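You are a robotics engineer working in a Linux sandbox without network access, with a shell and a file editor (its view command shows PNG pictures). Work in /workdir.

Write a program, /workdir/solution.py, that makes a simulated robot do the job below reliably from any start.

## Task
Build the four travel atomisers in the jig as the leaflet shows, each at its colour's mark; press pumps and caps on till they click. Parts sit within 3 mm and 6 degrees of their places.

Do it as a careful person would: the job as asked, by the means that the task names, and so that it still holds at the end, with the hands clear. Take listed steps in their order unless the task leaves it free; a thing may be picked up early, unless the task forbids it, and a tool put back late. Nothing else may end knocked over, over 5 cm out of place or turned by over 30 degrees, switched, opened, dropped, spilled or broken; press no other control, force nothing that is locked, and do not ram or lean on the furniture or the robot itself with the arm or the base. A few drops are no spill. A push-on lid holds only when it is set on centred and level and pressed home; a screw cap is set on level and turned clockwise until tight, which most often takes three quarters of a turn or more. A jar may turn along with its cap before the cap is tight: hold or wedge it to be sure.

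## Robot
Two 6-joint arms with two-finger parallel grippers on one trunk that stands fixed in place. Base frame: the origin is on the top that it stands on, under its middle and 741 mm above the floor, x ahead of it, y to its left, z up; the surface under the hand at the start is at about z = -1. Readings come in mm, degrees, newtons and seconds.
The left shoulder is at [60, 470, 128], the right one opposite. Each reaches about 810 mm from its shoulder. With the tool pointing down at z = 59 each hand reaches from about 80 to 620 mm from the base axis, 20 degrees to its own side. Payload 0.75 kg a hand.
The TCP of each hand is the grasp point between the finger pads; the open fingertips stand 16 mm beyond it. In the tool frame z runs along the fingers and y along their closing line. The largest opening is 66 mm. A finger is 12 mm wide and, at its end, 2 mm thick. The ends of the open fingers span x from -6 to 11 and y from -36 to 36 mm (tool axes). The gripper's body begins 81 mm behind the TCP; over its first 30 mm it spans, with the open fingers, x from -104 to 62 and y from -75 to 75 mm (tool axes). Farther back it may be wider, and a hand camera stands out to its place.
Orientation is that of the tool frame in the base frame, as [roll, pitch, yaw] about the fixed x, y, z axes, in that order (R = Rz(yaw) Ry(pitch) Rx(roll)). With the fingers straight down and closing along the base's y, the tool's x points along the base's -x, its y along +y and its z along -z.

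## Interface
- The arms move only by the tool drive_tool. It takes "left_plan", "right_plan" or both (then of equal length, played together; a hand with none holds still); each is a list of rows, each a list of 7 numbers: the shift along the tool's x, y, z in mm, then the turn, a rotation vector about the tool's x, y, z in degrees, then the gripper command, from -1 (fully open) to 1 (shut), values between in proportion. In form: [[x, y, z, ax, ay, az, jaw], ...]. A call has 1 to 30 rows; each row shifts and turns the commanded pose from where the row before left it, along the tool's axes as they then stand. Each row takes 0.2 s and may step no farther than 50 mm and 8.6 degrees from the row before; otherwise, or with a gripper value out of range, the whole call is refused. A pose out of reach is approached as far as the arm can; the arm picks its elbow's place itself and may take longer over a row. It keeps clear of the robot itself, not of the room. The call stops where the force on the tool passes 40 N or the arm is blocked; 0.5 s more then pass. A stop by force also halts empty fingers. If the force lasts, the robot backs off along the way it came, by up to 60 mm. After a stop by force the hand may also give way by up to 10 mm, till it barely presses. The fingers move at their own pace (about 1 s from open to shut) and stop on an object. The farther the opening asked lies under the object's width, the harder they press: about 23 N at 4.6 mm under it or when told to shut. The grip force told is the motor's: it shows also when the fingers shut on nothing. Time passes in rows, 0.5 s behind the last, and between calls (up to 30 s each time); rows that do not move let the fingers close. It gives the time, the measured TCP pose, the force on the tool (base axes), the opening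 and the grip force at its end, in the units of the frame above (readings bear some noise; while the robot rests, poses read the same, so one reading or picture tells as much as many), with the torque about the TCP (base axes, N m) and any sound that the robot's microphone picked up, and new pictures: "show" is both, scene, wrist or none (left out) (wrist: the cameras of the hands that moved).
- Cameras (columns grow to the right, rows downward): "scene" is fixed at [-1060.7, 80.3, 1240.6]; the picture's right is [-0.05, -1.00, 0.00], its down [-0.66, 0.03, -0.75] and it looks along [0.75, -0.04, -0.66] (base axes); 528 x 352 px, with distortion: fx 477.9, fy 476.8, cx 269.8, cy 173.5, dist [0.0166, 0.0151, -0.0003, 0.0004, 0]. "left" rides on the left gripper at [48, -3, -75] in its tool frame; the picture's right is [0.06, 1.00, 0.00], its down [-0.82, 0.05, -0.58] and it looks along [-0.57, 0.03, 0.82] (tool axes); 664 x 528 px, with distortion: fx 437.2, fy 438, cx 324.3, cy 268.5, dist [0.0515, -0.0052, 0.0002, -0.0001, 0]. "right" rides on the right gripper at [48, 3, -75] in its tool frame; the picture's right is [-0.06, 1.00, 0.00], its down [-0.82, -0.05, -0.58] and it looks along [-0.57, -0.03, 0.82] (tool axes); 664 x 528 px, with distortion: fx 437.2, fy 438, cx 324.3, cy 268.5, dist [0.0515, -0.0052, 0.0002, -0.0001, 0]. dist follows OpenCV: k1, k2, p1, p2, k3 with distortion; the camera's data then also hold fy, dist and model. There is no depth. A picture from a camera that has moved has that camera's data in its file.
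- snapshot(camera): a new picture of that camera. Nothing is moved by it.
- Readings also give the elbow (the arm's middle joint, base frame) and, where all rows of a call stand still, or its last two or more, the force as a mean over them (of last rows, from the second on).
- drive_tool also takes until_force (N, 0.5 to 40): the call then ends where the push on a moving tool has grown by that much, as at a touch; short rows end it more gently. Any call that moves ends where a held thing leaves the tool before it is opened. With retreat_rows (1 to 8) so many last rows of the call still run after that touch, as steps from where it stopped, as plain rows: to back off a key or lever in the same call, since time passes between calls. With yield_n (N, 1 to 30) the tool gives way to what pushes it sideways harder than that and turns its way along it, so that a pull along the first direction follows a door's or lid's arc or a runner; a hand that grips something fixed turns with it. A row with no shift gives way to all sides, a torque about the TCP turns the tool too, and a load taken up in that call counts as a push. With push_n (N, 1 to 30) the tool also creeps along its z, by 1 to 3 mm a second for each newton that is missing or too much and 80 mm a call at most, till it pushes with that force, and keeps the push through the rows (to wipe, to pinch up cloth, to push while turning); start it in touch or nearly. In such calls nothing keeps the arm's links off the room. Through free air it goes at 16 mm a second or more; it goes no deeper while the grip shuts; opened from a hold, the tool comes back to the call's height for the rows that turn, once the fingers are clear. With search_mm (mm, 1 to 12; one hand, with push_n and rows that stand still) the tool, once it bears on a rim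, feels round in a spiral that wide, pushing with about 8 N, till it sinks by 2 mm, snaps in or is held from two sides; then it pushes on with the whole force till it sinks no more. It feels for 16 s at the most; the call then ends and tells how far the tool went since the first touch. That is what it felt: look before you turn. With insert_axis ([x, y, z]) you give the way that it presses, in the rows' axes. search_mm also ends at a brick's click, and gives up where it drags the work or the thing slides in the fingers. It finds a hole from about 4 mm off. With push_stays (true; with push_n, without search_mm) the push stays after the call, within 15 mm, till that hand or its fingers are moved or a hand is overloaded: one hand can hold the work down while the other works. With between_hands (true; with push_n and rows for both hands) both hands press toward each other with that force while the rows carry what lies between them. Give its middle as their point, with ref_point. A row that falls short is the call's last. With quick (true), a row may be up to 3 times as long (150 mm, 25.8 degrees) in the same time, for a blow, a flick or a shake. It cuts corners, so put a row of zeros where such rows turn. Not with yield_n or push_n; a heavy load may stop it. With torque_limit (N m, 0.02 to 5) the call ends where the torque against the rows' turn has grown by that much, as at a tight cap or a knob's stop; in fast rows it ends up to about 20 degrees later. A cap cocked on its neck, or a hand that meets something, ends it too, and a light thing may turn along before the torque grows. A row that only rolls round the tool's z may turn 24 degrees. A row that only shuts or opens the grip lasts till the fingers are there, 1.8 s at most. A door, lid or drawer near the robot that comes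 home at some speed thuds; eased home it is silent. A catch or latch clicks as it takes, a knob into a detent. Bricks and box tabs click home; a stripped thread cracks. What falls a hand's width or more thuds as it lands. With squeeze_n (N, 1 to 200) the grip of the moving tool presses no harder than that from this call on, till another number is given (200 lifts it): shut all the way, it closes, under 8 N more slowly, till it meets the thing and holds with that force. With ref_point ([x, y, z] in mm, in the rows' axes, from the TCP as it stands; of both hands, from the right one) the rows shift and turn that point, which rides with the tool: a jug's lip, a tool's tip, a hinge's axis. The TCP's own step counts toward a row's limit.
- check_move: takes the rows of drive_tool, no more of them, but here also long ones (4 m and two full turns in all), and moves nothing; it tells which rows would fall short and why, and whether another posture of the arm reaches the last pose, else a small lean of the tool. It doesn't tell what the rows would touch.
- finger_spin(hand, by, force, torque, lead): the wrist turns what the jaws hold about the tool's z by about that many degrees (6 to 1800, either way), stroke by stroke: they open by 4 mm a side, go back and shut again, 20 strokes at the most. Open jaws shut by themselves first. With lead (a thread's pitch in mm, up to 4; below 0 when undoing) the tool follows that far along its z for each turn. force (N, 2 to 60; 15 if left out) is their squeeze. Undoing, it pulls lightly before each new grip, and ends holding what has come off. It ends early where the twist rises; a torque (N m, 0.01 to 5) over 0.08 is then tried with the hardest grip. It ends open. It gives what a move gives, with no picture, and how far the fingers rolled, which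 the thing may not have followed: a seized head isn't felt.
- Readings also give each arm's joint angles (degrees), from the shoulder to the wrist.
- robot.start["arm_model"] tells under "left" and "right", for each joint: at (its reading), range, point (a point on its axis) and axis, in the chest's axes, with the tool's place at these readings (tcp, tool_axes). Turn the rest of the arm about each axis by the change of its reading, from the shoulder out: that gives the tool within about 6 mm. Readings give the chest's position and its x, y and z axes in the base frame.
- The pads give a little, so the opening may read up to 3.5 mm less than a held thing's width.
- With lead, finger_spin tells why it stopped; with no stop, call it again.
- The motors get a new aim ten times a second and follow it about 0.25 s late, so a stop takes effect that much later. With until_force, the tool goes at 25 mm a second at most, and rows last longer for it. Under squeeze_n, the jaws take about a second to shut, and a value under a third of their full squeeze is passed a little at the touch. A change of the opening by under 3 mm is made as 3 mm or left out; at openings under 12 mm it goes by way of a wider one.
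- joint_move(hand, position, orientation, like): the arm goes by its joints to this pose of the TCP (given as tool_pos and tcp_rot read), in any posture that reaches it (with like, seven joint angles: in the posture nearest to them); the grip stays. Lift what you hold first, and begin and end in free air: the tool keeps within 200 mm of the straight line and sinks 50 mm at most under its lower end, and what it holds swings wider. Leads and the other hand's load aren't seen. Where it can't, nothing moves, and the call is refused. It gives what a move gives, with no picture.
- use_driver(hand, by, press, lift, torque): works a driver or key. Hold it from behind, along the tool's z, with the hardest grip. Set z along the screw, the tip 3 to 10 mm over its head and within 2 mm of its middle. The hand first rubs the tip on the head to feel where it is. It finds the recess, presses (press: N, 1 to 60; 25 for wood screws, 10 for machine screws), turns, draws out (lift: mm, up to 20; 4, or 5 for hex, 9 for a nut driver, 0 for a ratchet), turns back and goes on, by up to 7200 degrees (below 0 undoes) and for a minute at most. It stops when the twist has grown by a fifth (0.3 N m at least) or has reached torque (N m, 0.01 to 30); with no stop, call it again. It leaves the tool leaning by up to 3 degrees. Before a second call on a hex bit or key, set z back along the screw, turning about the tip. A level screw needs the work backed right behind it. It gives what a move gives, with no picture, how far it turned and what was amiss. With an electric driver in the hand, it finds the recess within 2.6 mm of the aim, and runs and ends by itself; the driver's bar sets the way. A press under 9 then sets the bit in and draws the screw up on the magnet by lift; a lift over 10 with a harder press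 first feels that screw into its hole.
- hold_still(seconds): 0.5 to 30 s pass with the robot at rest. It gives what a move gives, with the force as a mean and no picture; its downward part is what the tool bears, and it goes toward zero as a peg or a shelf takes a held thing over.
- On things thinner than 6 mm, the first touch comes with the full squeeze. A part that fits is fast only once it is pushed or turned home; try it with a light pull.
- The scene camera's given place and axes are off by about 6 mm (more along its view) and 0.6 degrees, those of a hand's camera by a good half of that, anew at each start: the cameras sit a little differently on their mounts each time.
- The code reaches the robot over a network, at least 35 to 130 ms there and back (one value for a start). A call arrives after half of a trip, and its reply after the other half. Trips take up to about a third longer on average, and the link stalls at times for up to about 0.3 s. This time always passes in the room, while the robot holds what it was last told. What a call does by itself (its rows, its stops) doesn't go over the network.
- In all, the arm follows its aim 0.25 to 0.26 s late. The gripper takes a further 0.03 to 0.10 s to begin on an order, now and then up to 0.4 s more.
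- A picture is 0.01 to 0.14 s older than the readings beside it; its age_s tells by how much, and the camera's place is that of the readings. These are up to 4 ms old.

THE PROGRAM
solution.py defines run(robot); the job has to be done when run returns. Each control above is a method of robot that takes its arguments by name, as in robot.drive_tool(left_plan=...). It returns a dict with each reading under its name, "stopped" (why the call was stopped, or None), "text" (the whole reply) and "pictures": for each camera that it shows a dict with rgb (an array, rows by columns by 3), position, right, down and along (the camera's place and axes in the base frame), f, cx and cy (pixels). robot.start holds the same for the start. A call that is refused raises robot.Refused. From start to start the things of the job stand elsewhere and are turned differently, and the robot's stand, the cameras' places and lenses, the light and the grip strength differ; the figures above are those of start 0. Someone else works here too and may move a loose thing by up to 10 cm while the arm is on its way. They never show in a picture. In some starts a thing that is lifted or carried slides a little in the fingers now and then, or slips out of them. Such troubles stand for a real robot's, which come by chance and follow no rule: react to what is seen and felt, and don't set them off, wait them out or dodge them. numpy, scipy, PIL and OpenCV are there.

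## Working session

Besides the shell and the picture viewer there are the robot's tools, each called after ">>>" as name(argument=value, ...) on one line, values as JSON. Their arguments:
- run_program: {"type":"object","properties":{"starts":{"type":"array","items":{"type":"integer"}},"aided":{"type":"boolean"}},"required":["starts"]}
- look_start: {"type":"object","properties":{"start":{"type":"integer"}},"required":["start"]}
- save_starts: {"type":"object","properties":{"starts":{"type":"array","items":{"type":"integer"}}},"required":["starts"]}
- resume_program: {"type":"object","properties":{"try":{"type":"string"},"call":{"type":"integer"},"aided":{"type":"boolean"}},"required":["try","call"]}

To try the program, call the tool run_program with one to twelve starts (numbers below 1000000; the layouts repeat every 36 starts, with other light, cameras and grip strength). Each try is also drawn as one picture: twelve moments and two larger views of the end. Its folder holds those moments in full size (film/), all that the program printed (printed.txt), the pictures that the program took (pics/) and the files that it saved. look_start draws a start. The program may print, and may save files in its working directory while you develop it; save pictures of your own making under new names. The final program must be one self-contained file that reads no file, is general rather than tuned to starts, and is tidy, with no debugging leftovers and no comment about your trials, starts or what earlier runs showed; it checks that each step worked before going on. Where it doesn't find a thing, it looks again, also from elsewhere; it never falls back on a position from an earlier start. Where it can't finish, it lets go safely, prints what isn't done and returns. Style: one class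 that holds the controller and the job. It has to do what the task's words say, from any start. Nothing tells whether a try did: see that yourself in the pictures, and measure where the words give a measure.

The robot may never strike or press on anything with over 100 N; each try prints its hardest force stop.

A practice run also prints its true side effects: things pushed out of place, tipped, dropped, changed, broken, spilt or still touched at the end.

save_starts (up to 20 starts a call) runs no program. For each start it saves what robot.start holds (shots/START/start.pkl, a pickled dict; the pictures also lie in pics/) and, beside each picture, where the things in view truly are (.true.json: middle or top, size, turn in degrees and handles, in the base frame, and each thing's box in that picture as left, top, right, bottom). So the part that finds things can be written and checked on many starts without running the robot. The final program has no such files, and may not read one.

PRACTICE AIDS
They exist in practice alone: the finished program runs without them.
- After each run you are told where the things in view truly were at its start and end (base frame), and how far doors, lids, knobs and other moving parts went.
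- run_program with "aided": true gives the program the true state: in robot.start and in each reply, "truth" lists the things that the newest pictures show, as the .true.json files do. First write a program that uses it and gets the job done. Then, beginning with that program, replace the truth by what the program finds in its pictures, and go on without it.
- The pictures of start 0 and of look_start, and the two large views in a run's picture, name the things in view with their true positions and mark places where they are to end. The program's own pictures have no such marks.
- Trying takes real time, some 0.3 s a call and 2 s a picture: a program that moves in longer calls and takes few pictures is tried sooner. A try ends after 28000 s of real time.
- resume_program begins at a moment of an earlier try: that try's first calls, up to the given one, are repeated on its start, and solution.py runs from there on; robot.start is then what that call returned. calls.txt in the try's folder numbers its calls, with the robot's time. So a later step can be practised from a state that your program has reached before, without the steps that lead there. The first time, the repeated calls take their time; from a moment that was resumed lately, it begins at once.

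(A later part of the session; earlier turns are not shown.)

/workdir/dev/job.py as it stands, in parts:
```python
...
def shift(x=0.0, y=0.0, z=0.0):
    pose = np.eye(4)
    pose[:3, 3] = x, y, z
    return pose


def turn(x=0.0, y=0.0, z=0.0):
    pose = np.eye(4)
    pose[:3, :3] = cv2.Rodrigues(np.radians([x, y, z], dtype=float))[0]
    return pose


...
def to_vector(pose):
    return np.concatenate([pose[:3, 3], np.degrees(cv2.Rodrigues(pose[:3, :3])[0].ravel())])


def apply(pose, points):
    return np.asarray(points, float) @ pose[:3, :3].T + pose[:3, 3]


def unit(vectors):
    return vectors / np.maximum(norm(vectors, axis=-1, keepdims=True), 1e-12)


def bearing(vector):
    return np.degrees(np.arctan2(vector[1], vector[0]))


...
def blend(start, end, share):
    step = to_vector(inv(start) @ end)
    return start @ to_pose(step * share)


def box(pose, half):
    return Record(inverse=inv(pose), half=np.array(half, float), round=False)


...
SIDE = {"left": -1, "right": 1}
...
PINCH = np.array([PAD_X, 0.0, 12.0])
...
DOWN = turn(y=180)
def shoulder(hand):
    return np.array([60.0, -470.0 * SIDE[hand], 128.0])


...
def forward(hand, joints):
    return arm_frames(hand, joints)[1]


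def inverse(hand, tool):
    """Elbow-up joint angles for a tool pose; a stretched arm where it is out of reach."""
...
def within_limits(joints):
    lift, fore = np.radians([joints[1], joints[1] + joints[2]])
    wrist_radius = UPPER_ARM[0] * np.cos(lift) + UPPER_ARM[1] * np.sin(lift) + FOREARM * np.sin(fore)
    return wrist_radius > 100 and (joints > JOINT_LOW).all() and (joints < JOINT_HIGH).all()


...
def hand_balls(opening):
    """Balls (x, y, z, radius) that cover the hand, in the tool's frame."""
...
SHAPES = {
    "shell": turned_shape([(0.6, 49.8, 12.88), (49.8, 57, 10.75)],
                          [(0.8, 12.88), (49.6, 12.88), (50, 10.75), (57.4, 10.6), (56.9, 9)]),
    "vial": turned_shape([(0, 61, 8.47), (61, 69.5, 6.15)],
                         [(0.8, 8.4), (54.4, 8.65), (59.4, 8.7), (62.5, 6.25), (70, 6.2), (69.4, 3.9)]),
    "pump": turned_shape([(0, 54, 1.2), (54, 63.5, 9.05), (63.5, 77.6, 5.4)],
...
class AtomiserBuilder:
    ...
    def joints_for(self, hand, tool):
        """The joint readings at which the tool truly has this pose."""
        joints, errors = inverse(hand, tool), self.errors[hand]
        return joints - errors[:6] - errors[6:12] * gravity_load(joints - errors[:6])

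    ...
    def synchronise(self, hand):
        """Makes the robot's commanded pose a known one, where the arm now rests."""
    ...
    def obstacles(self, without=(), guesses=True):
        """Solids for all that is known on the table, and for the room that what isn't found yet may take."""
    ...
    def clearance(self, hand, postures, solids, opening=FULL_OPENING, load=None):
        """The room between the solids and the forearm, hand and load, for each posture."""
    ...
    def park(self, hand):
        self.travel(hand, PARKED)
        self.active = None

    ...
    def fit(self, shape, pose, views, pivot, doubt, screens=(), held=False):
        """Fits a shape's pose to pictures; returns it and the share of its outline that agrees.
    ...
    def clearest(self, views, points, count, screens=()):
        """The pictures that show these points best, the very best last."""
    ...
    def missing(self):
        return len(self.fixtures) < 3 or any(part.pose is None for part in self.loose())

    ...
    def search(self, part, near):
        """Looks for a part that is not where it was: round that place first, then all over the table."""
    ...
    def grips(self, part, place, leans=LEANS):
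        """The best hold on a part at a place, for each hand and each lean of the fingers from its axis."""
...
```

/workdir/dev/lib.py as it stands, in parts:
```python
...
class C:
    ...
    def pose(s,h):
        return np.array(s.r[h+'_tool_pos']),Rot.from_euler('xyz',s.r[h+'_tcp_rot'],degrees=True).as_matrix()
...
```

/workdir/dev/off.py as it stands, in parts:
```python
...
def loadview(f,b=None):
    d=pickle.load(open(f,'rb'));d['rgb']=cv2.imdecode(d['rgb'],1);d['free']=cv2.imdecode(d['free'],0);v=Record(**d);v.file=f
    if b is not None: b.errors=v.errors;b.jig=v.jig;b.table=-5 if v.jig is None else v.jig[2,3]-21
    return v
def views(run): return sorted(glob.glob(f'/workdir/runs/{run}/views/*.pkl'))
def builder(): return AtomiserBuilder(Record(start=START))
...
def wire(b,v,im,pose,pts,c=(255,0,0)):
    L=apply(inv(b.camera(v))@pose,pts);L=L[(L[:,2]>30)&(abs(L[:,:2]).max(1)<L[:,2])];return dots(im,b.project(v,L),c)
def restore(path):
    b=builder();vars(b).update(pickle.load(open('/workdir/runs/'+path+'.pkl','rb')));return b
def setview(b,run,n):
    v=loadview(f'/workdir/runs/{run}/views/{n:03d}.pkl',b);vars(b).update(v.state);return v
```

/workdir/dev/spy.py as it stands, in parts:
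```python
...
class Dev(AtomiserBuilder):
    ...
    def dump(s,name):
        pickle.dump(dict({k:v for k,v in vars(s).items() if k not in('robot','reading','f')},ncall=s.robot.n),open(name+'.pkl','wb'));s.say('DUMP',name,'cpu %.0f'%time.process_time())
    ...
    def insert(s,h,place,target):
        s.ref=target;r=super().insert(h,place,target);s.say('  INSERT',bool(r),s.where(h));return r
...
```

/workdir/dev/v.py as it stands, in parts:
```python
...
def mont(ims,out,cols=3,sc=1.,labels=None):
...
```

```bash
cd /workdir && grep -E "OFF|   R |!!" runs/027_start0/log.txt | cut -c1-170; grep hand runs/027_start0/log.txt | cut -c1-60 | tail -12
```

```text
412/613 OFF (0, 0) False [ 0.1  0.6 -0.1 -0.5 -0. ] [('hell', [240, 150, 34], 0), ('vial', [240, 150, 43], 0), ('pump', [240, 151, 63], 1)]
413/616    R 1.5 [-0.3 -1.  -2.2 -0.4  0.2] [('hell', [241, 150, 34], 0), ('vial', [241, 150, 43], 0), ('pump', [241, 149, 61], 3)]
414/619    R 3 [ 0.6 -1.7 -3.2 -0.4  0.1] [('hell', [241, 150, 34], 0), ('vial', [241, 150, 43], 1), ('pump', [242, 150, 60], 2)]
422/628 OFF (0, -2) False [-2.  -0.1 -1.4  0.   0. ] [('hell', [241, 150, 34], 0), ('vial', [241, 150, 43], 0), ('pump', [240, 151, 62], 3)]
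423/631    R 1.5 [-2.8 -3.2 -4.2 -0.   0.4] [('hell', [241, 150, 34], 1), ('vial', [241, 149, 44], 2), ('pump', [243, 149, 60], 3)]
428/638 OFF (2, -2) False [-0.8 -2.8 -1.  -0.1 -0.1] [('hell', [241, 150, 34], 0), ('vial', [242, 150, 43], 0), ('pump', [242, 149, 62], 1)]
429/641    R 1.5 [-2.3 -4.2 -3.3  0.   0.3] [('hell', [241, 150, 35], 2), ('vial', [242, 149, 44], 3), ('pump', [243, 148, 60], 1)]
434/647 OFF (-2, -2) False [-3.2  1.4 -0.4 -0.3 -0.2] [('hell', [240, 150, 35], 2), ('vial', [239, 150, 44], 2), ('pump', [238, 149, 63], 2)]
435/650    R 1.5 [-3.2 -1.6 -1.5 -0.4 -0. ] [('hell', [241, 150, 34], 0), ('vial', [241, 151, 43], 1), ('pump', [242, 151, 62], 6)]
436/653    R 3 [-4.6 -0.7 -2.5 -0.3  0.4] [('hell', [241, 150, 34], 0), ('vial', [241, 150, 43], 1), ('pump', [241, 151, 62], 8)]
437/656    R 4.5 [-3.4 -0.6 -4.7 -0.3  0.3] [('hell', [241, 150, 34], 1), ('vial', [241, 150, 43], 2), ('pump', [240, 150, 60], 4)]
442/662 OFF (0, -4) False [-3.6 -1.4 -0.4 -0.3 -0.3] [('hell', [241, 150, 34], 1), ('vial', [241, 149, 44], 1), ('pump', [241, 148, 63], 3)]
443/665    R 1.5 [-4.2 -2.1 -1.5 -0.3 -0.1] [('hell', [241, 150, 34], 0), ('vial', [241, 150, 43], 1), ('pump', [242, 150, 62], 7)]
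444/668    R 3 [-4.2 -3.6 -1.7 -0.3  0.1] [('hell', [241, 150, 34], 1), ('vial', [242, 150, 43], 2), ('pump', [243, 150, 63], 7)]
445/671    R 4.5 [-4.7 -3.9 -2.4 -0.2  0.1] [('hell', [241, 150, 34], 1), ('vial', [242, 150, 43], 2), ('pump', [243, 150, 63], 7)]
446/674    R 6 [-4.1 -3.5 -4.7 -0.1  0.3] [('hell', [241, 150, 34], 1), ('vial', [241, 150, 44], 2), ('pump', [243, 150, 61], 6)]
452/681 OFF (2, 0) False [-1.6 -1.4 -0.3 -0.1  0.3] [('hell', [241, 150, 34], 0), ('vial', [241, 150, 43], 1), ('pump', [241, 149, 63], 1)]
453/684    R 1.5 [-3.5 -3.7 -4.9 -0.1  1. ] [('hell', [241, 150, 35], 2), ('vial', [242, 149, 44], 3), ('pump', [243, 147, 58], 1)]
458/690 OFF (-2, 0) False [-1.9  0.8 -0.6 -0.3  0.1] [('hell', [240, 150, 35], 1), ('vial', [240, 150, 44], 2), ('pump', [239, 149, 63], 2)]
459/693    R 1.5 [-2.  -0.8 -0.9 -0.1  0.1] [('hell', [241, 150, 34], 0), ('vial', [241, 150, 43], 1), ('pump', [240, 149, 63], 2)]
460/696    R 3 [-2.  -1.  -1.1 -0.2  0. ] [('hell', [241, 150, 34], 0), ('vial', [241, 150, 43], 0), ('pump', [241, 149, 62], 3)]
461/699    R 4.5 [-2.8 -0.3 -5.6 -0.2  0.5] [('hell', [241, 150, 35], 1), ('vial', [241, 150, 44], 2), ('pump', [241, 149, 58], 4)]
466/706 OFF (0, 1) False [-0.  -0.2  2.4  0.3 -0.6] [('hell', [241, 151, 34], 0), ('vial', [241, 151, 43], 0), ('pump', [240, 152, 66], 5)]
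467/709    R 1.5 [-2.1 -1.7 -4.2  0.   0.2] [('hell', [241, 150, 34], 1), ('vial', [241, 150, 44], 2), ('pump', [242, 150, 60], 4)]
474/717 OFF (3, -2) False [-2.3 -3.1 -0.7  0.1  0.1] [('hell', [241, 150, 35], 1), ('vial', [241, 149, 44], 2), ('pump', [242, 148, 63], 2)]
475/720    R 1.5 [-2.  -4.5 -0.4  0.1 -0. ] [('hell', [242, 150, 35], 2), ('vial', [242, 149, 44], 2), ('pump', [244, 149, 63], 3)]
476/723    R 3 [-2.1 -5.  -2.7  0.1 -0. ] [('hell', [242, 150, 35], 2), ('vial', [242, 150, 44], 3), ('pump', [244, 150, 61], 6)]
481/729 OFF (-3, -2) False [-4.   3.   3.5  0.3  0.1] [('hell', [239, 150, 35], 4), ('vial', [239, 149, 44], 5), ('pump', [236, 148, 67], 2)]
482/732    R 1.5 [-2.3  0.7 -1.5  0.2 -0.1] [('hell', [240, 150, 35], 1), ('vial', [240, 150, 44], 2), ('pump', [240, 150, 62], 4)]
483/735    R 3 [-5.   0.6 -2.5  0.4  0.6] [('hell', [240, 150, 34], 1), ('vial', [240, 150, 43], 2), ('pump', [240, 150, 62], 9)]
484/738    R 4.5 [-4.5  0.7 -2.6  0.4  0.4] [('hell', [240, 150, 35], 2), ('vial', [240, 150, 44], 2), ('pump', [239, 149, 63], 7)]
485/741    R 6 [-5.6  0.7 -3.5  0.2  0.8] [('hell', [240, 150, 35], 2), ('vial', [240, 150, 44], 3), ('pump', [239, 150, 63], 9)]
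492/749 OFF (0, -1) False [-1.9  0.  -0.5  0.3 -0.7] [('hell', [241, 150, 34], 0), ('vial', [240, 150, 43], 2), ('pump', [239, 149, 63], 3)]
493/752    R 1.5 [-1.3 -0.8  0.1  0.1 -0.8] [('hell', [241, 150, 34], 0), ('vial', [241, 150, 43], 1), ('pump', [240, 150, 64], 4)]
494/755    R 3 [-1.  -2.5  0.   0.2 -0.7] [('hell', [241, 151, 34], 0), ('vial', [241, 150, 43], 1), ('pump', [242, 150, 64], 4)]
495/758    R 4.5 [-0.7 -0.8 -1.8  0.2 -0.7] [('hell', [241, 150, 34], 0), ('vial', [241, 150, 43], 0), ('pump', [241, 150, 62], 4)]
496/761    R 6 [-1.3 -2.4 -4.1  0.2 -0.6] [('hell', [241, 150, 34], 0), ('vial', [241, 150, 43], 1), ('pump', [242, 150, 60], 5)]
500/766   !! ['stopped in row 1 (right hand): the force on the tool passed its limit at 40 N (the readings are from after the stop); the commanded pose is now the measure
502/769 OFF (0, -2) False [-1.   0.2  2.4  0.1 -0.6] [('hell', [241, 150, 34], 0), ('vial', [241, 150, 43], 1), ('pump', [240, 150, 67], 4)]
503/772    R 1.5 [-1.1 -0.2 -2.5  0.1 -0.2] [('hell', [241, 150, 34], 0), ('vial', [241, 150, 43], 1), ('pump', [240, 150, 62], 4)]
504/775    R 3 [-1.5 -0.7 -2.6  0.1 -0.2] [('hell', [241, 151, 34], 0), ('vial', [241, 150, 43], 1), ('pump', [241, 150, 62], 5)]
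505/778    R 4.5 [-0.3 -1.4 -3.2  0.1 -0.3] [('hell', [241, 150, 34], 0), ('vial', [241, 151, 43], 0), ('pump', [242, 152, 62], 6)]
416/622   hand v102 0.78 [-2.  -0.4  0.5 -0.3  1.4] 9.8 [239
425/634   hand v103 0.78 [ 3.8 -0.3  0.6 -0.2 -2.6] 9.8 [240
431/643   hand v104 0.74 [ 0.8 -0.1  0.2 -0.1 -0.7] 9.8 [240
439/659   hand v105 0.80 [ 4.7 -0.   1.6 -0.  -3.6] 9.8 [242
448/677   hand v106 0.65 [ 7.   1.1  2.1  0.8 -5. ] 9.8 [240
455/687   hand v107 0.70 [ 1.7  0.   0.   0.1 -1.3] 9.8 [239
463/702   hand v108 0.56 [ 0.7 -0.5  0.1 -0.3  0.2] 9.8 [240
469/711   hand v109 0.62 [ 2.4 -0.2  0.4 -0.3 -2.3] 9.8 [241
478/725   hand v110 0.71 [ 5.   0.7  0.2  0.5 -3.6] 9.8 [240
487/744   hand v111 0.62 [ 9.7 -0.3  2.8 -0.1 -7.6] 9.8 [239
498/764   hand v112 0.70 [ 2.3 -0.  -0.4 -0.  -1.3] 9.8 [241
500/766   !! ['stopped in row 1 (right hand): the force on t
```

```bash
cd /workdir && for s in 0 6 3 4 12 13; do echo "== $s"; awk '/PLAN  pump/{p=1} /PLAN [a-z]+ cap/{p=0} p' runs/026_start$s/log.txt | grep -E "PLAN|INSERT" | sed -E 's/F\[[^]]*\]//; s/cost.* to / to /; s/ +/ /g; s/INSERT //' | cut -c1-100 | head -$([ $s = 0 -o $s = 6 ] && echo 36 || echo 10); done
```

```text
== 0
298/468 PLAN pump right 45 to 0 [240.2 148.2] 0 [ 54 28 86 22 101 -149] [74 33 76 0 23 1]
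322/507 False [ 1.5 -0.4 58.8 0.1 -0.4] T[240, 153, 117]/0
334/521 False [ 0. 0.1 5.6 0.5 -0. ] T[240, 151, 63]/2
345/536 False [-0.3 0.6 4.7 0.3 0.1] T[240, 151, 63]/1
360/555 False [ 0.5 -0.3 5.5 -0.8 -0.1] T[238, 152, 63]/1
379/576 False [ 0.6 -0.8 4.4 -0.2 -0.2] T[243, 150, 62]/1
385/585 False [-0.1 -0.1 59.1 -0. -0.2] T[241, 154, 117]/1
386/586 PLAN pump right 30 to 1 [237.6 94.3] 0 [ 61 -16 140 0 24 1] [73 29 76 0 42 1]
511/788 PLAN pump right 20 to 2 [234.8 40.7] 0 [ 61 -11 132 0 37 1] [71 24 80 0 52 1]
530/818 False [-0.6 0.3 57.2 0. 0.4] T[235, 43, 116]/1
535/824 False [-0.1 1.3 57. -0.2 0.5] T[233, 44, 116]/1
542/832 False [-1. 0.8 57.1 -0.2 0.7] T[234, 43, 116]/1
547/838 False [ 1. 0. 60. 0. 0.] T[235, 45, 118]/1
552/844 False [ 0.7 -0.2 56.6 -0.2 0.3] T[233, 45, 115]/1
557/850 False [ 1. 0.6 58.9 -0.1 -0.2] T[234, 47, 117]/1
558/851 PLAN pump right 10 to 3 [231.8 -13.4] 0 [ 53 -10 129 0 49 1] [69 21 84 0 62 1]
683/1057 PLAN pump right 45 to 0 [240.2 148.2] 0 [ 43 23 95 14 101 -160] [74 33 76 0 23 1]
711/1101 False [ 2.9 0.8 75.8 -0.4 -1.8] T[240, 157, 134]/9
719/1109 False [ 0.5 1.4 63.6 0.3 -0.5] T[238, 153, 122]/3
724/1116 False [ 2. 1.1 76.1 -0. -1.3] T[238, 153, 135]/4
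729/1121 False [ 2.1 1.9 76.1 -0. -1.6] T[237, 153, 135]/2
736/1128 False [ 1.1 0.9 63.4 0. -0.6] T[238, 153, 122]/2
744/1137 False [ 3.5 -0.1 75.7 0.2 -1.7] T[241, 152, 134]/0
745/1138 PLAN pump right 30 to 1 [237.6 94.3] 0 [ 44 -24 146 0 25 1] [73 29 76 0 42 1]
866/1339 PLAN pump right 20 to 2 [234.8 40.7] 0 [ 44 -19 139 0 37 1] [71 24 80 0 52 1]
889/1372 False [ 0.7 -0.4 60.9 0.5 -0.1] T[236, 44, 119]/0
894/1378 False [-0.2 -1. 58.8 -0.1 0.3] T[236, 43, 117]/1
900/1385 False [ 0.5 -0.4 60.6 -0.2 -0.1] T[235, 43, 119]/1
905/1391 False [ 0.7 0.2 60.1 0.3 -0.1] T[235, 44, 119]/1
910/1397 False [-0.6 0.4 58.8 0.1 0.3] T[235, 42, 118]/1
917/1405 False [ 0.6 -0.6 59.1 -0.2 0. ] T[234, 44, 118]/1
== 6
303/449 PLAN pump right 30 to 0 [225.1 119.6] 0 [ 64 -12 136 2 26 -1] [73 33 69 2 48 -1]
321/477 False [-0.7 0.2 59.3 -0.4 0.5] T[225, 123, 117]/2
327/484 False [ 1. 0. 60.6 0.3 -0.1] T[227, 124, 118]/3
335/492 False [ 0.3 0.6 59.4 -0.2 0.1] T[225, 123, 117]/3
342/500 False [-0.8 -0.9 56.7 0.3 0.6] T[228, 123, 115]/2
347/506 False [ 0.5 -0.1 59.5 0.1 0.4] T[227, 125, 117]/2
354/513 False [ 1.1 -0.4 58.9 -0.2 0.3] T[229, 128, 116]/2
355/515 PLAN pump right 20 to 1 [224.2 65.5] 0 [ 60 -15 136 2 40 -1] [71 29 74 2 57 -1]
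474/718 PLAN pump right 10 to 2 [223.2 11.5] 0 [ 60 -9 128 2 51 -1] [70 25 78 2 67 -1]
492/747 False [ 0.2 0.1 59.6 -0.1 0.6] T[223, 15, 119]/4
497/753 False [-1.5 -0.2 58.3 -0.1 1. ] T[223, 13, 118]/3
503/760 False [ 0.1 -0.7 60.8 -0.2 0.4] T[224, 13, 120]/2
508/765 False [-0.8 -0.6 58.5 0.1 0.4] T[223, 12, 118]/4
513/771 False [ 0.4 0.2 57.4 0.1 0.5] T[224, 15, 117]/5
519/778 False [-1. -0.4 58.3 -0.4 0.4] T[224, 16, 119]/6
520/779 PLAN pump right 10 to 3 [221.8 -43. ] 0 [ 54 -17 136 2 52 -1] [68 15 93 2 61 -1]
639/977 PLAN pump right 30 to 0 [225.1 119.6] 0 [ 54 -29 150 2 30 -1] [73 33 69 2 48 -1]
657/1008 False [-0.2 -0.4 62.2 -0.2 -0.1] T[226, 123, 120]/3
669/1019 False [ 0.1 -0. 62.8 -0.6 -0.4] T[225, 123, 120]/3
674/1025 False [-1.3 -0.2 62.2 -0.1 0.4] T[226, 122, 120]/2
680/1031 False [ 0.8 1.2 63. 0.7 -0.2] T[226, 125, 121]/3
689/1040 False [-0.4 0.2 59.5 0.1 0.3] T[224, 122, 117]/2
698/1049 False [-1.1 0.1 59.3 0.3 0.5] T[224, 121, 117]/2
699/1050 PLAN pump right 20 to 1 [224.2 65.5] 0 [ 47 -32 148 2 44 -1] [71 29 74 2 57 -1]
814/1248 PLAN pump right 10 to 2 [223.2 11.5] 0 [ 47 -24 142 2 53 -1] [70 25 78 2 67 -1]
836/1279 False [-0.5 -0.1 61.7 0.5 -0.2] T[224, 14, 121]/4
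841/1285 False [-0.2 -0.2 60.6 0.1 -0.3] T[224, 15, 120]/6
846/1291 False [ 0.4 -0.1 61.7 0.2 -0.2] T[224, 15, 122]/6
853/1298 False [ 0.9 0.9 63.1 0.1 -0.4] T[223, 15, 123]/6
859/1305 False [ 0.7 0.1 62. -0.1 -0.3] T[223, 16, 122]/6
865/1312 False [ 1.9 0.2 63.2 0.1 -0.5] T[222, 17, 123]/6
== 3
337/518 PLAN pump right 30 to 0 [279.2 81.2] 0 [ 52 -2 127 0 26 -3] [68 30 76 0 44 -3]
363/556 False [0.1 0. 4.2 0. 0. ] T[277, 80, 58]/0
368/563 False [-0.9 0.2 56.8 0.3 0.4] T[277, 80, 111]/0
381/578 True [-1. 0.9 3.9 0. 0.4] T[276, 80, 58]/0
400/607 PLAN pump right 20 to 1 [268.9 27.8] 0 [ 48 -5 127 0 39 -3] [67 25 81 0 54 -3]
429/647 True [-0.8 -0.6 2.5 -0.1 1. ] T[267, 27, 57]/1
445/673 PLAN pump right 10 to 2 [258.8 -25.2] 0 [ 43 -7 127 0 51 -3] [65 21 85 0 64 -3]
468/708 True [0.3 0.9 0.7 0.2 0.6] T[255, -25, 56]/2
483/725 PLAN pump right 10 to 3 [249.3 -78.2] 0 [ 37 -13 134 0 50 -3] [64 12 99 0 59 -3]
510/759 True [-0.5 0.4 0.6 0.1 0.7] T[246, -79, 55]/2
== 4
298/501 PLAN pump right 20 to 0 [298. 33.6] 0 [ 34 13 102 -1 43 1] [65 28 75 -1 55 1]
326/544 True [ 0.3 -0.5 3.8 -0.2 0.4] T[302, 33, 60]/1
342/570 PLAN pump right 10 to 1 [299.9 -20.5] 0 [29 15 97 -1 56 1] [62 25 78 -1 65 1]
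369/612 True [-1.7 0.2 0.4 0.5 1.3] T[303, -21, 58]/1
385/630 PLAN pump right 10 to 2 [302.6 -74.1] 0 [ 23 12 101 -1 55 1] [58 17 91 -1 60 1]
408/664 True [-1.2 1.2 2.8 0.5 1.1] T[305, -75, 60]/1
424/683 PLAN pump right 10 to 3 [ 304.8 -128.6] 0 [ 17 10 104 -1 54 1] [ 54 9 102 -1 57 1]
449/719 True [-0.6 0.2 4. 0.3 0.5] T[308, -129, 61]/0
== 12
296/454 PLAN pump right 20 to 0 [293. 23.9] 0 [ 38 -4 125 2 37 0] [64 26 79 2 53 0]
321/491 True [-1.4 -0.3 0.6 -0.3 0.9] T[296, 26, 53]/4
338/517 PLAN pump right 10 to 1 [296.9 -29.4] 0 [ 33 -5 124 2 49 0] [61 23 81 2 64 0]
357/547 False [ 0.6 0.2 56.9 -0.1 0.4] T[298, -28, 110]/1
367/560 True [-0.3 -0.2 3.7 -0.3 0.4] T[299, -29, 57]/1
382/576 PLAN pump right 10 to 2 [300. -83.2] 0 [ 26 -10 130 2 49 0] [57 15 94 2 59 0]
399/601 False [-0.2 0.3 57.7 -0.4 0.9] T[301, -82, 112]/4
405/608 False [ 1.1 -0.1 57.4 -0.3 0.8] T[302, -81, 112]/4
410/614 False [ 1.3 0.1 57.4 -0.1 1. ] T[302, -81, 113]/4
415/619 False [-0. -0.3 56.7 -0.2 1. ] T[303, -82, 112]/4
== 13
285/448 PLAN pump left 30 to 0 [294.5 115.4] 0 [70 33 72 2 42 -1] [ 55 0 120 2 27 -1]
309/480 True [ 1.3 -0.3 2.4 0.1 0.1] T[301, 114, 56]/1
321/494 PLAN pump right 30 to 1 [296.3 61.3] 0 [ 64 -6 132 -22 25 37] [66 27 80 0 39 0]
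344/529 True [-1.9 0.9 -0.8 0.4 1.5] T[301, 61, 53]/2
359/554 PLAN pump right 20 to 2 [299.1 7.5] 0 [ 53 -10 132 0 35 0] [63 24 83 0 50 0]
385/590 True [ 0. -0.3 -1.5 0.5 0.7] T[306, 9, 53]/1
401/616 PLAN pump right 10 to 3 [301.1 -46.5] 0 [ 47 -10 131 0 47 0] [60 21 85 0 60 0]
421/646 False [ 1.1 -0.2 57.2 0.1 0.2] T[308, -44, 112]/4
437/663 True [-1.5 -0.2 -1.3 0.1 1.1] T[307, -46, 54]/4
```

```bash
cd /workdir/dev && cat > t1.py <<'E'
from off import *
import re
for s in (0,6,3,4,12,13):
    r=f'026_start{s}';print('==',s);cur=[];h=None;out={'left':[],'right':[]}
    for l in open(f'/workdir/runs/{r}/log.txt'):
        if 'PLAN' in l: h='left' if ' left ' in l else 'right';first=True
        m=re.search(r'sink (-?[\d.]+) $',l)
        if m and first: cur.append((h,float(m[1])));first=False
        m=re.search(r'DUMP (\w+)',l)
        if m and cur:
            d=pickle.load(open(f'/workdir/runs/{r}/{m[1]}.pkl','rb'))['drift'];h=cur[-1][0];out[h].append('%.1f(%.2f)'%(cur[-1][1],d[h][1]));cur=[]
    for h in out: print(h,*out[h],d[h])
E
python t1.py
```

```text
== 0
left -1.3(0.00) -1.1(0.00) -2.6(0.29) 1.6(0.29) -0.6(0.29) -0.5(0.29) -2.4(0.29) -0.9(0.29) [-0.11  0.29  0.   -0.05 -0.07 -0.08]
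right 1.9(0.30) 3.0(0.30) 5.0(0.30) 5.1(0.30) [ 0.01  0.3  -0.32 -0.2   0.45  0.15]
== 6
left -1.8(0.00) 0.7(0.00) -0.6(0.00) -0.8(0.21) 0.7(0.21) -0.4(0.49) 0.5(0.49) 1.1(0.49) [-0.    0.49 -0.5   0.08  0.5   0.02]
right 2.9(0.24) 2.8(0.24) 3.6(0.42) 2.8(0.42) [ 0.07  0.42  0.5   0.03  0.04 -0.04]
== 3
left 1.1(0.00) -0.1(0.00) 2.0(0.00) 0.4(0.30) 1.2(0.30) 1.4(0.30) 0.6(0.30) 5.0(0.30) [ 0.21  0.3   0.1   0.1   0.25  0.03]
right 0.5(0.00) 0.9(0.29) 3.7(0.29) 3.8(0.29) 0.6(0.50) 1.4(0.50) 0.8(0.50) 0.9(0.50) 1.0(0.50) 1.8(0.50) [-0.22  0.5  -0.04 -0.   -0.13 -0.36]
== 4
left 1.0(0.00) -1.0(0.00) -0.9(0.00) -0.4(0.00) -1.9(0.28) 2.3(0.28) [-0.3   0.28  0.45 -0.03  0.01 -0.32]
right -2.0(0.28) 2.0(0.50) 4.1(0.50) 3.8(0.50) 3.8(0.50) 4.1(0.50) -0.4(-0.19) 1.3(-0.19) -0.7(-0.19) [-0.07 -0.19  0.    0.01  0.11 -0.16]
== 12
left -2.3(0.00) 6.8(0.31) 1.9(0.31) 2.7(0.31) 1.6(0.31) 1.9(0.31) 1.8(0.31) 2.6(0.31) [-0.26  0.31 -0.17  0.1   0.03 -0.2 ]
right 1.9(0.28) 0.9(0.28) 2.1(0.50) 3.3(0.50) 1.5(0.50) 3.8(0.50) 3.7(0.50) 3.8(0.50) [-0.27  0.5  -0.49  0.21  0.5  -0.09]
== 13
left -0.5(0.00) -0.6(0.00) 0.5(0.18) 1.2(0.18) 1.2(0.18) 0.5(0.18) 0.8(0.36) 2.9(0.36) 1.8(0.36) 2.7(0.36) [ 0.24  0.36  0.03  0.25  0.5  -0.22]
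right -1.0(0.00) -0.9(0.00) 0.1(0.00) -2.0(-0.50) -2.2(0.05) [-0.19  0.05 -0.11  0.11  0.16 -0.17]
```

```bash
cd /workdir
cat > solution.py <<'E'
import sys; sys.path.insert(0,'/workdir/dev')
from spy import *
def run(robot):
    s=Dev(robot);R=np.random.default_rng(1);out=[]
    for h in SIDE: s.synchronise(h);s.park(h)
    while len(out)<700:
        h=['left','right'][len(out)%2];c=shoulder(h)[:2] if len(out)%4<2 or len(out)>500 else np.zeros(2)
        d=apply(turn(z=SIDE[h]*R.uniform(-20,110)),[1,0,0]) if c.any() else apply(turn(z=SIDE[h]*R.uniform(-100,30)),[1,0,0])
        rot=turn(z=R.uniform(-180,180))@turn(y=-R.choice([-45,-30,-15,0,10,20,30,45]))@DOWN;z=R.choice([15,40,90])
        A=shift(*(c+d[:2]*250),z)@rot;B=shift(*(c+d[:2]*70),z)@rot
        q=inverse(h,A)
        if not within_limits(q): continue
        P=[s.sent[h]]+[forward(h,j) for j in np.linspace(inverse(h,s.sent[h]),q,7)[1:]]+[blend(A,B,k/18) for k in range(1,19)]
        try: t=robot.check_move(**{h+'_plan':[[*to_vector(inv(a)@b).tolist(),-0.3] for a,b in zip(P,P[1:])]})
        except robot.Refused as e: t={'text':'REF '+str(e)}
        out.append((h,c,P,t))
    pickle.dump(out,open('cm.pkl','wb'))
E
cd dev; cat > t1.py <<'E'
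from off import *
for path,col in (('026_start4/cap3','pink'),('026_start13/cap3','gold')):
    b=restore(path);p=[p for p in b.parts if p.kind=='cap' and p.colour==col][0]
    print(to_vector(p.pose)[:3],p.pose[:3,2],p.sure,{k:to_vector(v)[[0,1,5]] for k,v in b.fixtures.items()},to_vector(b.jig)[[0,1,5]])
    S=b.obstacles([p]);S.append(box(shift(z=b.table - 58), (2000, 2000, 50)))
    for lean in (-90,-70,-55,-45,45,55,70,90,110,125,135,-110,-125,-135):
        held = inv(shift(z=30) @ turn(y=-lean) @ DOWN @ shift(*-PINCH));tool=p.pose@turn(z=bearing(p.pose[:3,:3].T@[0,0,-lean]))@inv(held)
        q=b.joints_for('right',tool);cl=[b.clearance('right',[q],[s],44)[0] for s in S]
        print(lean,q.round(),within_limits(q),'%.1f'%min(cl),S[int(np.argmin(cl))].half)
    print(list(b.grips(p,Record(pose=p.pose,depth=0,hosts=[]))))
E
python t1.py
```

```text
[ 308.68 -191.83    8.7 ] [ 0.99  0.12 -0.  ] True {'leaflet': array([ 524.04,   64.84,    3.28]), 'pump rack': array([ 452.43, -277.21,   96.09]), 'vial rack': array([ 421.92,  191.28,  105.  ])} [301.34 -47.89   2.1 ]
-90 [  46.   18.  107.   -1.   54. -140.] True -9.8 [ 13.  13.  22.]
-70 [  40.   29.   92.   10.   76. -150.] True 1.9 [  24.  132.    4.]
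-55 [  37.   38.   80.   15.   92. -153.] True -11.3 [ 95.  26.  30.]
-45 [  36.   45.   72.   19.  103. -153.] True -11.2 [ 95.  26.  30.]
45 [  35.   46.   71.   19.  103.   27.] True -18.5 [ 95.  26.  30.]
55 [ 37.  39.  79.  15.  92.  27.] True -13.2 [ 95.  26.  30.]
70 [ 40.  29.  91.  10.  76.  30.] True 1.9 [  24.  132.    4.]
90 [ 46.  19. 106.  -1.  54.  40.] True -8.5 [ 13.  13.  22.]
110 [ 53.  12. 120. -26.  36.  65.] True -17.1 [ 13.  13.  22.]
125 [ 60.  11. 128. -61.  31. 103.] True -13.3 [ 13.  13.  22.]
135 [ 64.  13. 132. -83.  36. 129.] True -2.0 [  26.  112.   10.]
-110 [  54.   12.  120.  -26.   36. -114.] True -13.0 [ 13.  13.  22.]
-125 [ 60.  11. 129. -62.  31. -75.] True -9.2 [ 13.  13.  22.]
-135 [ 65.  13. 133. -84.  36. -50.] True -2.0 [  26.  112.   10.]
[]
[ 173.1  -173.51    5.43] [ 0.58 -0.81 -0.  ] True {'leaflet': array([509.98, -58.34,  11.73]), 'pump rack': array([ 256.19, -181.01,   94.55]), 'vial rack': array([ 268.72,  340.66,  109.75])} [ 297.79   34.29    2.55]
-90 [ 65.   4. 129.   0.  45. -61.] True -0.7 [ 95.  26.  30.]
-70 [ 52.   2. 135.  30.  39. -97.] True -10.1 [ 95.  26.  30.]
-55 [  41.    5.  138.   52.   44. -125.] True -20.7 [ 95.  26.  30.]
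-45 [  35.    9.  139.   62.   51. -140.] True -24.0 [ 95.  26.  30.]
45 [  34.   10.  139.   62.   51.   39.] True -24.0 [ 95.  26.  30.]
55 [  40.    5.  139.   52.   44.   54.] True -20.7 [ 95.  26.  30.]
70 [  51.    2.  136.   30.   39.   82.] True -10.1 [ 95.  26.  30.]
90 [  64.    4.  129.    0.   45.  118.] True -0.7 [ 95.  26.  30.]
110 [ 75.  12. 121. -17.  59. 139.] True 7.2 [ 95.  26.  30.]
125 [ 81.  20. 114. -25.  72. 148.] True 13.0 [ 95.  26.  30.]
135 [ 84.  26. 110. -28.  80. 151.] True 12.7 [ 2000.  2000.    50.]
-110 [ 76.  12. 120. -17.  59. -40.] True 7.2 [ 95.  26.  30.]
-125 [ 81.  21. 114. -25.  72. -32.] True 13.0 [ 95.  26.  30.]
-135 [ 84.  27. 109. -28.  80. -28.] True 12.7 [ 2000.  2000.    50.]
[]
```

>>> run_program(starts=[0], aided=true)

```text
start 0: the program ran to its end; ended at 78 s after 706 calls; force stops 0; side effects: none; picture: runs/028_start0/film.png
truly, at the start (base frame, mm): pink shell middle [370.0, 182.0, 28.0], turned -75.0 degrees; glass vial middle [373.0, 422.0, 39.0], turned -97.0 degrees; gold shell middle [274.0, 24.0, 28.0], turned 26.0 degrees; glass vial middle [367.0, 374.0, 39.0], turned -97.0 degrees; teal shell middle [31.0, 163.0, 28.0], turned -152.0 degrees; glass vial middle [361.0, 326.0, 39.0], turned -97.0 degrees; purple shell middle [122.0, 101.0, 28.0], turned -63.0 degrees; glass vial middle [356.0, 279.0, 39.0], turned -97.0 degrees; spray pump middle [199.0, -144.0, 44.0], turned -59.0 degrees; pink cap middle [66.0, -256.0, 12.0], turned -15.0 degrees; spray pump middle [224.0, -186.0, 44.0], turned -59.0 degrees; gold cap middle [422.0, -279.0, 12.0], turned -151.0 degrees; spray pump middle [248.0, -227.0, 44.0], turned -59.0 degrees; teal cap middle [343.0, 24.0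, 12.0], turned -49.0 degrees; spray pump middle [273.0, -268.0, 44.0], turned -59.0 degrees; purple cap middle [311.0, 86.0, 12.0], turned -4.0 degrees
truly, at the end (base frame, mm): pink shell middle [370.0, 182.0, 28.0], turned -75.0 degrees; glass vial middle [373.0, 422.0, 39.0], turned -97.0 degrees; gold shell middle [274.0, 24.0, 28.0], turned 26.0 degrees; glass vial middle [367.0, 374.0, 39.0], turned -97.0 degrees; teal shell middle [31.0, 163.0, 28.0], turned -152.0 degrees; glass vial middle [361.0, 326.0, 39.0], turned -97.0 degrees; purple shell middle [122.0, 101.0, 28.0], turned -63.0 degrees; glass vial middle [356.0, 279.0, 39.0], turned -97.0 degrees; spray pump middle [199.0, -144.0, 44.0], turned -59.0 degrees; pink cap middle [66.0, -256.0, 12.0], turned -15.0 degrees; spray pump middle [224.0, -186.0, 44.0], turned -59.0 degrees; gold cap middle [422.0, -279.0, 12.0], turned -151.0 degrees; spray pump middle [248.0, -227.0, 44.0], turned -59.0 degrees; teal cap middle [343.0, 24.0, 12.0], turned -49.0 degrees; spray pump middle [273.0, -268.0, 44.0], turned -59.0 degrees; purple cap middle [311.0, 86.0, 12.0], turned -4.0 degrees
```

```bash
cd /workdir/dev; cat > t1.py <<'E'
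from off import *
import re,collections
O=pickle.load(open('/workdir/runs/028_start0/cm.pkl','rb'))
print(O[0][3].keys());print(O[0][3]['text'][:500]);print(O[2][3]['text'][:300])
print(collections.Counter(w for o in O for w in set(re.findall(r'the arm would[a-z\' ]*|REF.{40}',o[3]['text']))))
T=pickle.load(open('allt.pkl','rb'));print(type(T),str(T[0])[:300])
E
python t1.py; grep -E "pink cap" ../runs/026_start4/log.txt | cut -c1-120;grep -E "gold cap" ../runs/026_start13/log.txt | cut -c1-120
```

```text
dict_keys(['stopped', 'text', 'left hand would fall short', 'truth', 'pictures'])
left hand would fall short: row 8, 9, 10, 11, 12, 13, 14, 15, 16, 17, 18, 19, 20, 21, 22, 23, 24 (row 8: the arm would meet the robot's body; short by 6.0 mm and 0.0 degrees; no clear posture reaches the last pose from here)
left hand would fall short: row 18, 19, 20, 21, 22, 23, 24 (row 18: the arm would meet the robot's body; short by 6.0 mm and 0.0 degrees; no clear posture reaches the last pose from here; it does with the tool turned by [-21.0, -19.0, -11.0] degrees about the base axes)
Counter({"the arm would meet the robot's body": 654})
<class 'list'> [{'name': 'pink shell', 'centre': [370.0, 182.0, 28.0], 'size': [26.0, 26.0, 58.0], 'yaw': -75.0, 'tilt': 0, 'foot_top_z': [-1.0, 57.0]}, {'name': 'glass vial', 'centre': [373.0, 422.0, 39.0], 'size': [17.0, 17.0, 70.0], 'yaw': -97.0, 'tilt': 0, 'foot_top_z': [4.0, 74.0]}, {'name': 'gold shell', 'ce
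473/747   see v108 pink cap True 0.83 [ 1.4  0.1 -1.1] [ 330.5 -189.2    8.7]/90 T[333, -190, 10]/90
518/779   see v120 gold cap True 0.89 [ 0.7 -2.4 -1.3] [ 185.9 -191.4    5.4]/90 T[192, -189, 8]/90
```

```bash
cd /workdir/dev; cat > t1.py <<'E'
from off import *
import re,collections
O=pickle.load(open('/workdir/runs/028_start0/cm.pkl','rb'));b=builder();S=b.obstacles(guesses=False)
D=[]
for h,c,P,t in O:
    m=re.search(r'\(row (\d+): the arm would meet.*?short by ([\d.]+)',t['text'])
    if not m or int(m[1])<=7: continue
    k=int(m[1]);T=blend(P[k-1],P[k],1-float(m[2])/10);q=inverse(h,T)
    if not within_limits(q): continue
    D.append((h,c,T,q))
pickle.dump(D,open('/tmp/D.pkl','wb'))
B=hand_balls(44)
for base in (1,0):
    E=[d for d in D if bool(d[1].any())==base];cl=np.array([b.clearance(h,[q],S,44)[0] for h,c,T,q in E]);print(base,len(E),np.percentile(cl,[0,10,25,50,75,90,100]))
    for i in np.argsort(cl)[np.linspace(0,len(E)-1,16).astype(int)]:
        h,c,T,q=E[i];W=apply(T,B[:,:3]);r=norm(W[:,:2]-c,axis=1)-B[:,3];j=r.argmin()
        print('%5.0f'%cl[i],'tcp r %.0f z %.0f'%(norm(T[:2,3]-c),T[2,3]),'toward',(T[:3,:3].T@unit(np.append(c-T[:2,3],0))).round(1),'ball',B[j].round(),'r %.0f z %.0f'%(r[j],W[j,2]))
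T=pickle.load(open('allt.pkl','rb'))
for nme,c in (('L',[60,470]),('R',[60,-470]),('M',[0,0])): print(nme,sorted(int(norm(np.array(t['centre'][:2])-c)) for L in T for t in L if t['name'].split()[-1] in('shell','cap','vial','pump'))[:12])
E
python t1.py
```

```text
1 407 [-31.75   6.05  24.1   32.2   39.67  46.01  54.27]
  -32 tcp r 139 z 40 toward [-1.   0.3  0. ] ball [ -86.   10. -117.   31.] r 24 z 157
   -0 tcp r 122 z 40 toward [-0.9  0.3  0.3] ball [ -86.   10. -117.   31.] r 49 z 179
   12 tcp r 149 z 40 toward [ 1.  -0.2 -0.2] ball [ 52.   0. -83.  18.] r 68 z 113
   21 tcp r 145 z 15 toward [-0.7 -0.6  0.3] ball [ -86.  -10. -117.   31.] r 77 z 154
   25 tcp r 119 z 15 toward [ 0.8 -0.2  0.5] ball [ 52.   0. -83.  18.] r 98 z 113
   27 tcp r 215 z 90 toward [-0.6 -0.6 -0.6] ball [   0.    0. -200.   44.] r 89 z 231
   29 tcp r 172 z 40 toward [ 0.3 -1.  -0.1] ball [ 11. -60. -88.  20.] r 85 z 119
   31 tcp r 152 z 90 toward [ 0.3  0.9  0.1] ball [ 11.  60. -88.  20.] r 84 z 178
   33 tcp r 189 z 15 toward [-0.1 -1.  -0.1] ball [ 11. -60. -88.  20.] r 106 z 97
   35 tcp r 201 z 15 toward [ 0.5  0.9 -0.2] ball [ 11.  60. -88.  20.] r 109 z 94
   37 tcp r 184 z 40 toward [ 0.3  1.  -0.1] ball [ 11.  60. -88.  20.] r 96 z 119
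   39 tcp r 168 z 40 toward [-0.1  1.   0.1] ball [-11.  60. -88.  20.] r 95 z 126
   42 tcp r 174 z 40 toward [ 0.1 -1.   0. ] ball [ 11. -60. -88.  20.] r 98 z 128
   44 tcp r 155 z 40 toward [ 0.4  0.9  0.2] ball [ 11.  60. -88.  20.] r 110 z 122
   48 tcp r 185 z 40 toward [ 0.7 -0.7 -0.1] ball [ 11. -60. -88.  20.] r 105 z 125
   54 tcp r 158 z 40 toward [-0.3 -0.9  0.3] ball [ -86.  -10. -117.   31.] r 130 z 184
0 196 [-56.4  -35.37 -27.12 -15.8   -9.92   0.75  12.13]
  -56 tcp r 117 z 90 toward [ 0.7 -0.2 -0.7] ball [   0.    0. -165.   42.] r -24 z 207
  -40 tcp r 129 z 40 toward [ 0.8 -0.2 -0.5] ball [   0.    0. -200.   44.] r -8 z 213
  -32 tcp r 79 z 90 toward [ 0.2  1.  -0. ] ball [ 11.  60. -88.  20.] r -0 z 175
  -29 tcp r 84 z 90 toward [-0.2 -1.  -0. ] ball [ 11. -60. -88.  20.] r 3 z 178
  -27 tcp r 145 z 15 toward [ 0.6  0.4 -0.6] ball [   0.    0. -200.   44.] r 15 z 156
  -24 tcp r 91 z 15 toward [-0.7  0.7  0.1] ball [ -86.   10. -117.   31.] r 18 z 145
  -20 tcp r 137 z 40 toward [ 0.5  0.7 -0.5] ball [ 11.  60. -88.  20.] r 25 z 94
  -17 tcp r 99 z 40 toward [ 0.2  1.   0. ] ball [ 11.  60. -88.  20.] r 28 z 128
  -14 tcp r 118 z 90 toward [-0.6  0.7 -0.3] ball [-11.  60. -88.  20.] r 18 z 161
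  -13 tcp r 114 z 15 toward [ 0.6  0.8 -0.1] ball [ 11.  60. -88.  20.] r 32 z 100
  -12 tcp r 215 z 15 toward [-0.7 -0.2 -0.7] ball [   0.    0. -200.   44.] r 35 z 156
  -10 tcp r 135 z 15 toward [-0.6  0.8 -0.3] ball [-11.  60. -88.  20.] r 35 z 86
   -7 tcp r 109 z 15 toward [ 0.5  0.8 -0. ] ball [ 11.  60. -88.  20.] r 38 z 103
   -2 tcp r 145 z 90 toward [-0.9  0.5 -0.2] ball [ -86.   10. -117.   31.] r 30 z 181
    4 tcp r 100 z 40 toward [ 0. -1.  0.] ball [ 11. -60. -88.  20.] r 49 z 110
   12 tcp r 94 z 15 toward [-0.3  0.9  0.3] ball [-6. 26.  0.  3.] r 66 z 19
L [127, 128, 138, 138, 138, 140, 148, 149, 150, 155, 156, 157]
R [147, 154, 155, 169, 172, 173, 181, 185, 185, 188, 189, 189]
M [81, 84, 96, 98, 108, 113, 113, 116, 118, 120, 123, 125]
```

```bash
cd /workdir/dev; cat > t1.py <<'E'
from off import *
from scipy.optimize import least_squares
D=[d for d in pickle.load(open('/tmp/D.pkl','rb')) if d[1].any()]
TT=np.array([np.diag([1,-SIDE[h],1,1])@shift(*-c)@T for h,c,T,q in D])
TW=np.array([turn(z=-SIDE[h]*q[0])@shift(*-c)@T for h,c,T,q in D])
def sd(e): return norm(np.maximum(e,0),axis=-1)+np.minimum(e.max(-1),0)
def cl(p,mode):
    B=np.array([[p[0],p[1],p[2],p[3]],[p[0],-p[1],p[2],p[3]],[p[4],0,p[5],p[6]],[p[7],0,p[8],p[9]],[p[15],0,p[10],p[11]]])
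    M=TW if mode==2 else TT
    W=np.einsum('nij,bj->nbi',M[:,:3,:3],B[:,:3])+M[:,None,:3,3]
    if mode==0: d=sd(np.stack([norm(W[...,:2],axis=-1)-p[12],W[...,2]-p[13]],-1))
    elif mode==3: d=norm(W-[0,0,p[13]],axis=-1)-p[12]
    else: d=sd(np.stack([abs(W[...,0])-p[12],abs(W[...,1])-p[14],W[...,2]-p[13]],-1))
    return (d-B[:,3]).min(1)
p0=np.array([0,50,-88,40, 40,-83,30, -80,-117,35, -190,50, 70,160,70,0.])
for mode in range(4):
    r=least_squares(lambda p:np.r_[cl(p,mode),(p-p0)/30],p0,loss='cauchy',f_scale=4);e=cl(r.x,mode);print(mode,r.x.round(),np.percentile(e,[1,10,25,50,75,90,99,100]).round(1))
E
python t1.py
```

```text
0 [   0.   41.  -65.  -30.    3.  -20.  -24.  -66.  -91.  -25. -205.   28.  177.  132.   70.   -0.] [-22.5  -8.7  -3.2   0.3   1.7   4.8  12.1  34.2]
1 [  -0.   41.  -60.  130.   -2.   11.  111. -360.  130.  115. -190.   50.   15.   62.   12.    0.] [-22.2  -8.7  -4.2   0.2   5.6  11.2  32.2  38.8]
2 [   1.   44.  -23.   -9.   -6.   37.  -33.  -61. -111.    7. -119.   23.  141.  121.   95.   -2.] [-18.3  -8.   -3.5   0.1   2.1   7.5  14.7  29.7]
3 [   1.   45. -191.   36.   -7.  -31.   57.  -88. -106.   30.  -73.   73.  113.   41.   70.   -6.] [-35.  -22.8 -10.1  -1.1   4.3   7.6  11.6  15.8]
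```

```bash
cd /workdir/dev
cat > t1.py <<'E'
from off import *
b=restore('026_start3/setback637');v=setview(b,'026_start3',133);h='right';q0=v.joints;q1=np.array([79,36,75,34,28,-49.])
S=b.obstacles();print(b.missing(),[ (p.kind,p.colour) for p in b.parts if p.pose is None])
for q in np.linspace(q0,q1,9):
    cl=[b.clearance(h,[q],[s],25,b.load[h])[0] for s in S];print(forward(h,q)[:3,3].round(),'%.0f'%min(cl),S[int(np.argmin(cl))].half)
b=restore('026_start2/ready');V=[loadview(f) for f in views('026_start2')[:38]]
P=b.fixtures['vial rack'];sh=SHAPES['vial rack'];W=b.clearest(V,apply(P,sh.points),4);print(to_vector(P))
for dx in (0,-18,18): Q,a=b.fit(sh,P@shift(dx),W,P@shift(dx),[9,9,0,0,0,4]);print(dx,to_vector(inv(P)@Q),a)
mont([wire(b,v,v.rgb.copy(),P,sh.points) for v in W],'/tmp/a.png',4,.55)
E
python t1.py
```

```text
False [('cap', 'gold')]
[ 100. -157.   40.] 45 [ 45.  45.  49.]
[  85. -136.   22.] 16 [ 45.  45.  49.]
[  70. -105.    9.] -11 [ 45.  45.  49.]
[ 57. -67.   4.] -21 [ 45.  45.  49.]
[ 51. -21.   7.] -41 [ 45.  45.  49.]
[ 53.  29.  18.] -43 [ 45.  45.  49.]
[ 67.  80.  36.] -36 [ 45.  45.  49.]
[  93.  128.   62.] 8 [ 45.  45.  49.]
[ 131.  170.   92.] 59 [ 45.  45.  49.]
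[249.98 260.66  -0.97  -0.    -0.   100.6 ]
0 [ 7.2   0.02 -0.   -0.   -0.    0.03] 0.6868686868686869
-18 [-12.52   0.    -0.    -0.     0.    -0.02] 0.6161616161616161
18 [16.68 -0.01 -0.   -0.   -0.   -0.05] 0.8952020202020202
```

View /tmp/a.png

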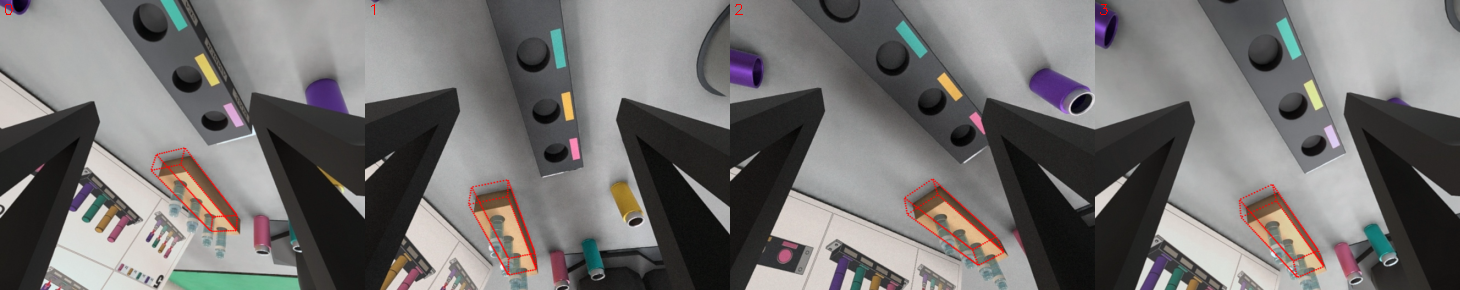

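```bash
cd /workdir/dev; cat > st.py <<'E'
# summary of a run's logs: python st.py 029
import sys,glob,re,numpy as np
for f in sorted(glob.glob(f'/workdir/runs/{sys.argv[1]}_start*/log.txt'),key=lambda f:int(re.search(r'start(\d+)',f)[1])):
    L=open(f).read().split('\n');print('==',f.split('/')[3],L[-2][:40],'moves',sum('PLAN' in l for l in L),'insertfail',sum('INSERT False' in l for l in L),'pecks',sum('PECK' in l for l in L),'pressfail',sum(bool(re.search('PRESS.*False',l)) for l in L));n=0;k=0
    for i,l in enumerate(L):
        if 'PLAN' in l: k=0;kind=' '.join(l.split('cost')[0].split()[2:])
        m=re.search(r'hand v\d+ ([\d.]+) \[(.*?)\]',l);show=False
        if m:
            d=np.array(m[2].split(),float);k+=1
            if (float(m[1])<.5 or k<=2 and (abs(d[2])>3.5 or abs(d[4])>7 or abs(d[0])>5)) and len(sys.argv)>2: show=True;l=l[:75]+f' #{k} '+kind
        if re.search(r'SETBACK|SEARCH|found|CRASH|Error|missing \[\'|see .* False|CHECK',l) or '!!' in l and 'snap' not in l: show=True
        if show and n<9: print('  ',re.sub(' +',' ',l)[:140]);n+=1
E
python st.py 026 v | grep -E "==|hand v"
```

```text
== 026_start0 919/1412 END [2, 2, 2, 2] moves 15 insertfail 24 pecks 0 pressfail 0
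== 026_start1 174/300 END [0, 1, 1, 1] moves 4 insertfail 0 pecks 0 pressfail 0
== 026_start2 708/1206 END [1, 1, 1, 1] moves 8 insertfail 0 pecks 0 pressfail 0
== 026_start3 902/1357 END [4, 4, 4, 4] moves 25 insertfail 8 pecks 0 pressfail 0
== 026_start4 715/1097 END [3, 4, 4, 4] moves 19 insertfail 0 pecks 0 pressfail 0
== 026_start6 867/1318 END [2, 2, 2, 2] moves 15 insertfail 24 pecks 0 pressfail 0
== 026_start12 826/1184 END [4, 4, 4, 4] moves 22 insertfail 10 pecks 0 pressfail 0
   210/337 hand v63 0.61 [ 0.5 -0.6 6.5 -0.6 -3.2] 15.6 [ 301.6 -136.6 121 #2 vial left 45
   504/733 hand v118 0.93 [-0.7 -0.1 -5.8 -0.2 -2.5] 24.7 [ 409.2 -148.6 3 #2 pink cap right -45
== 026_start13 669/1004 END [4, 3, 4, 4] moves 19 insertfail 1 pecks 0 pressfail 0
```

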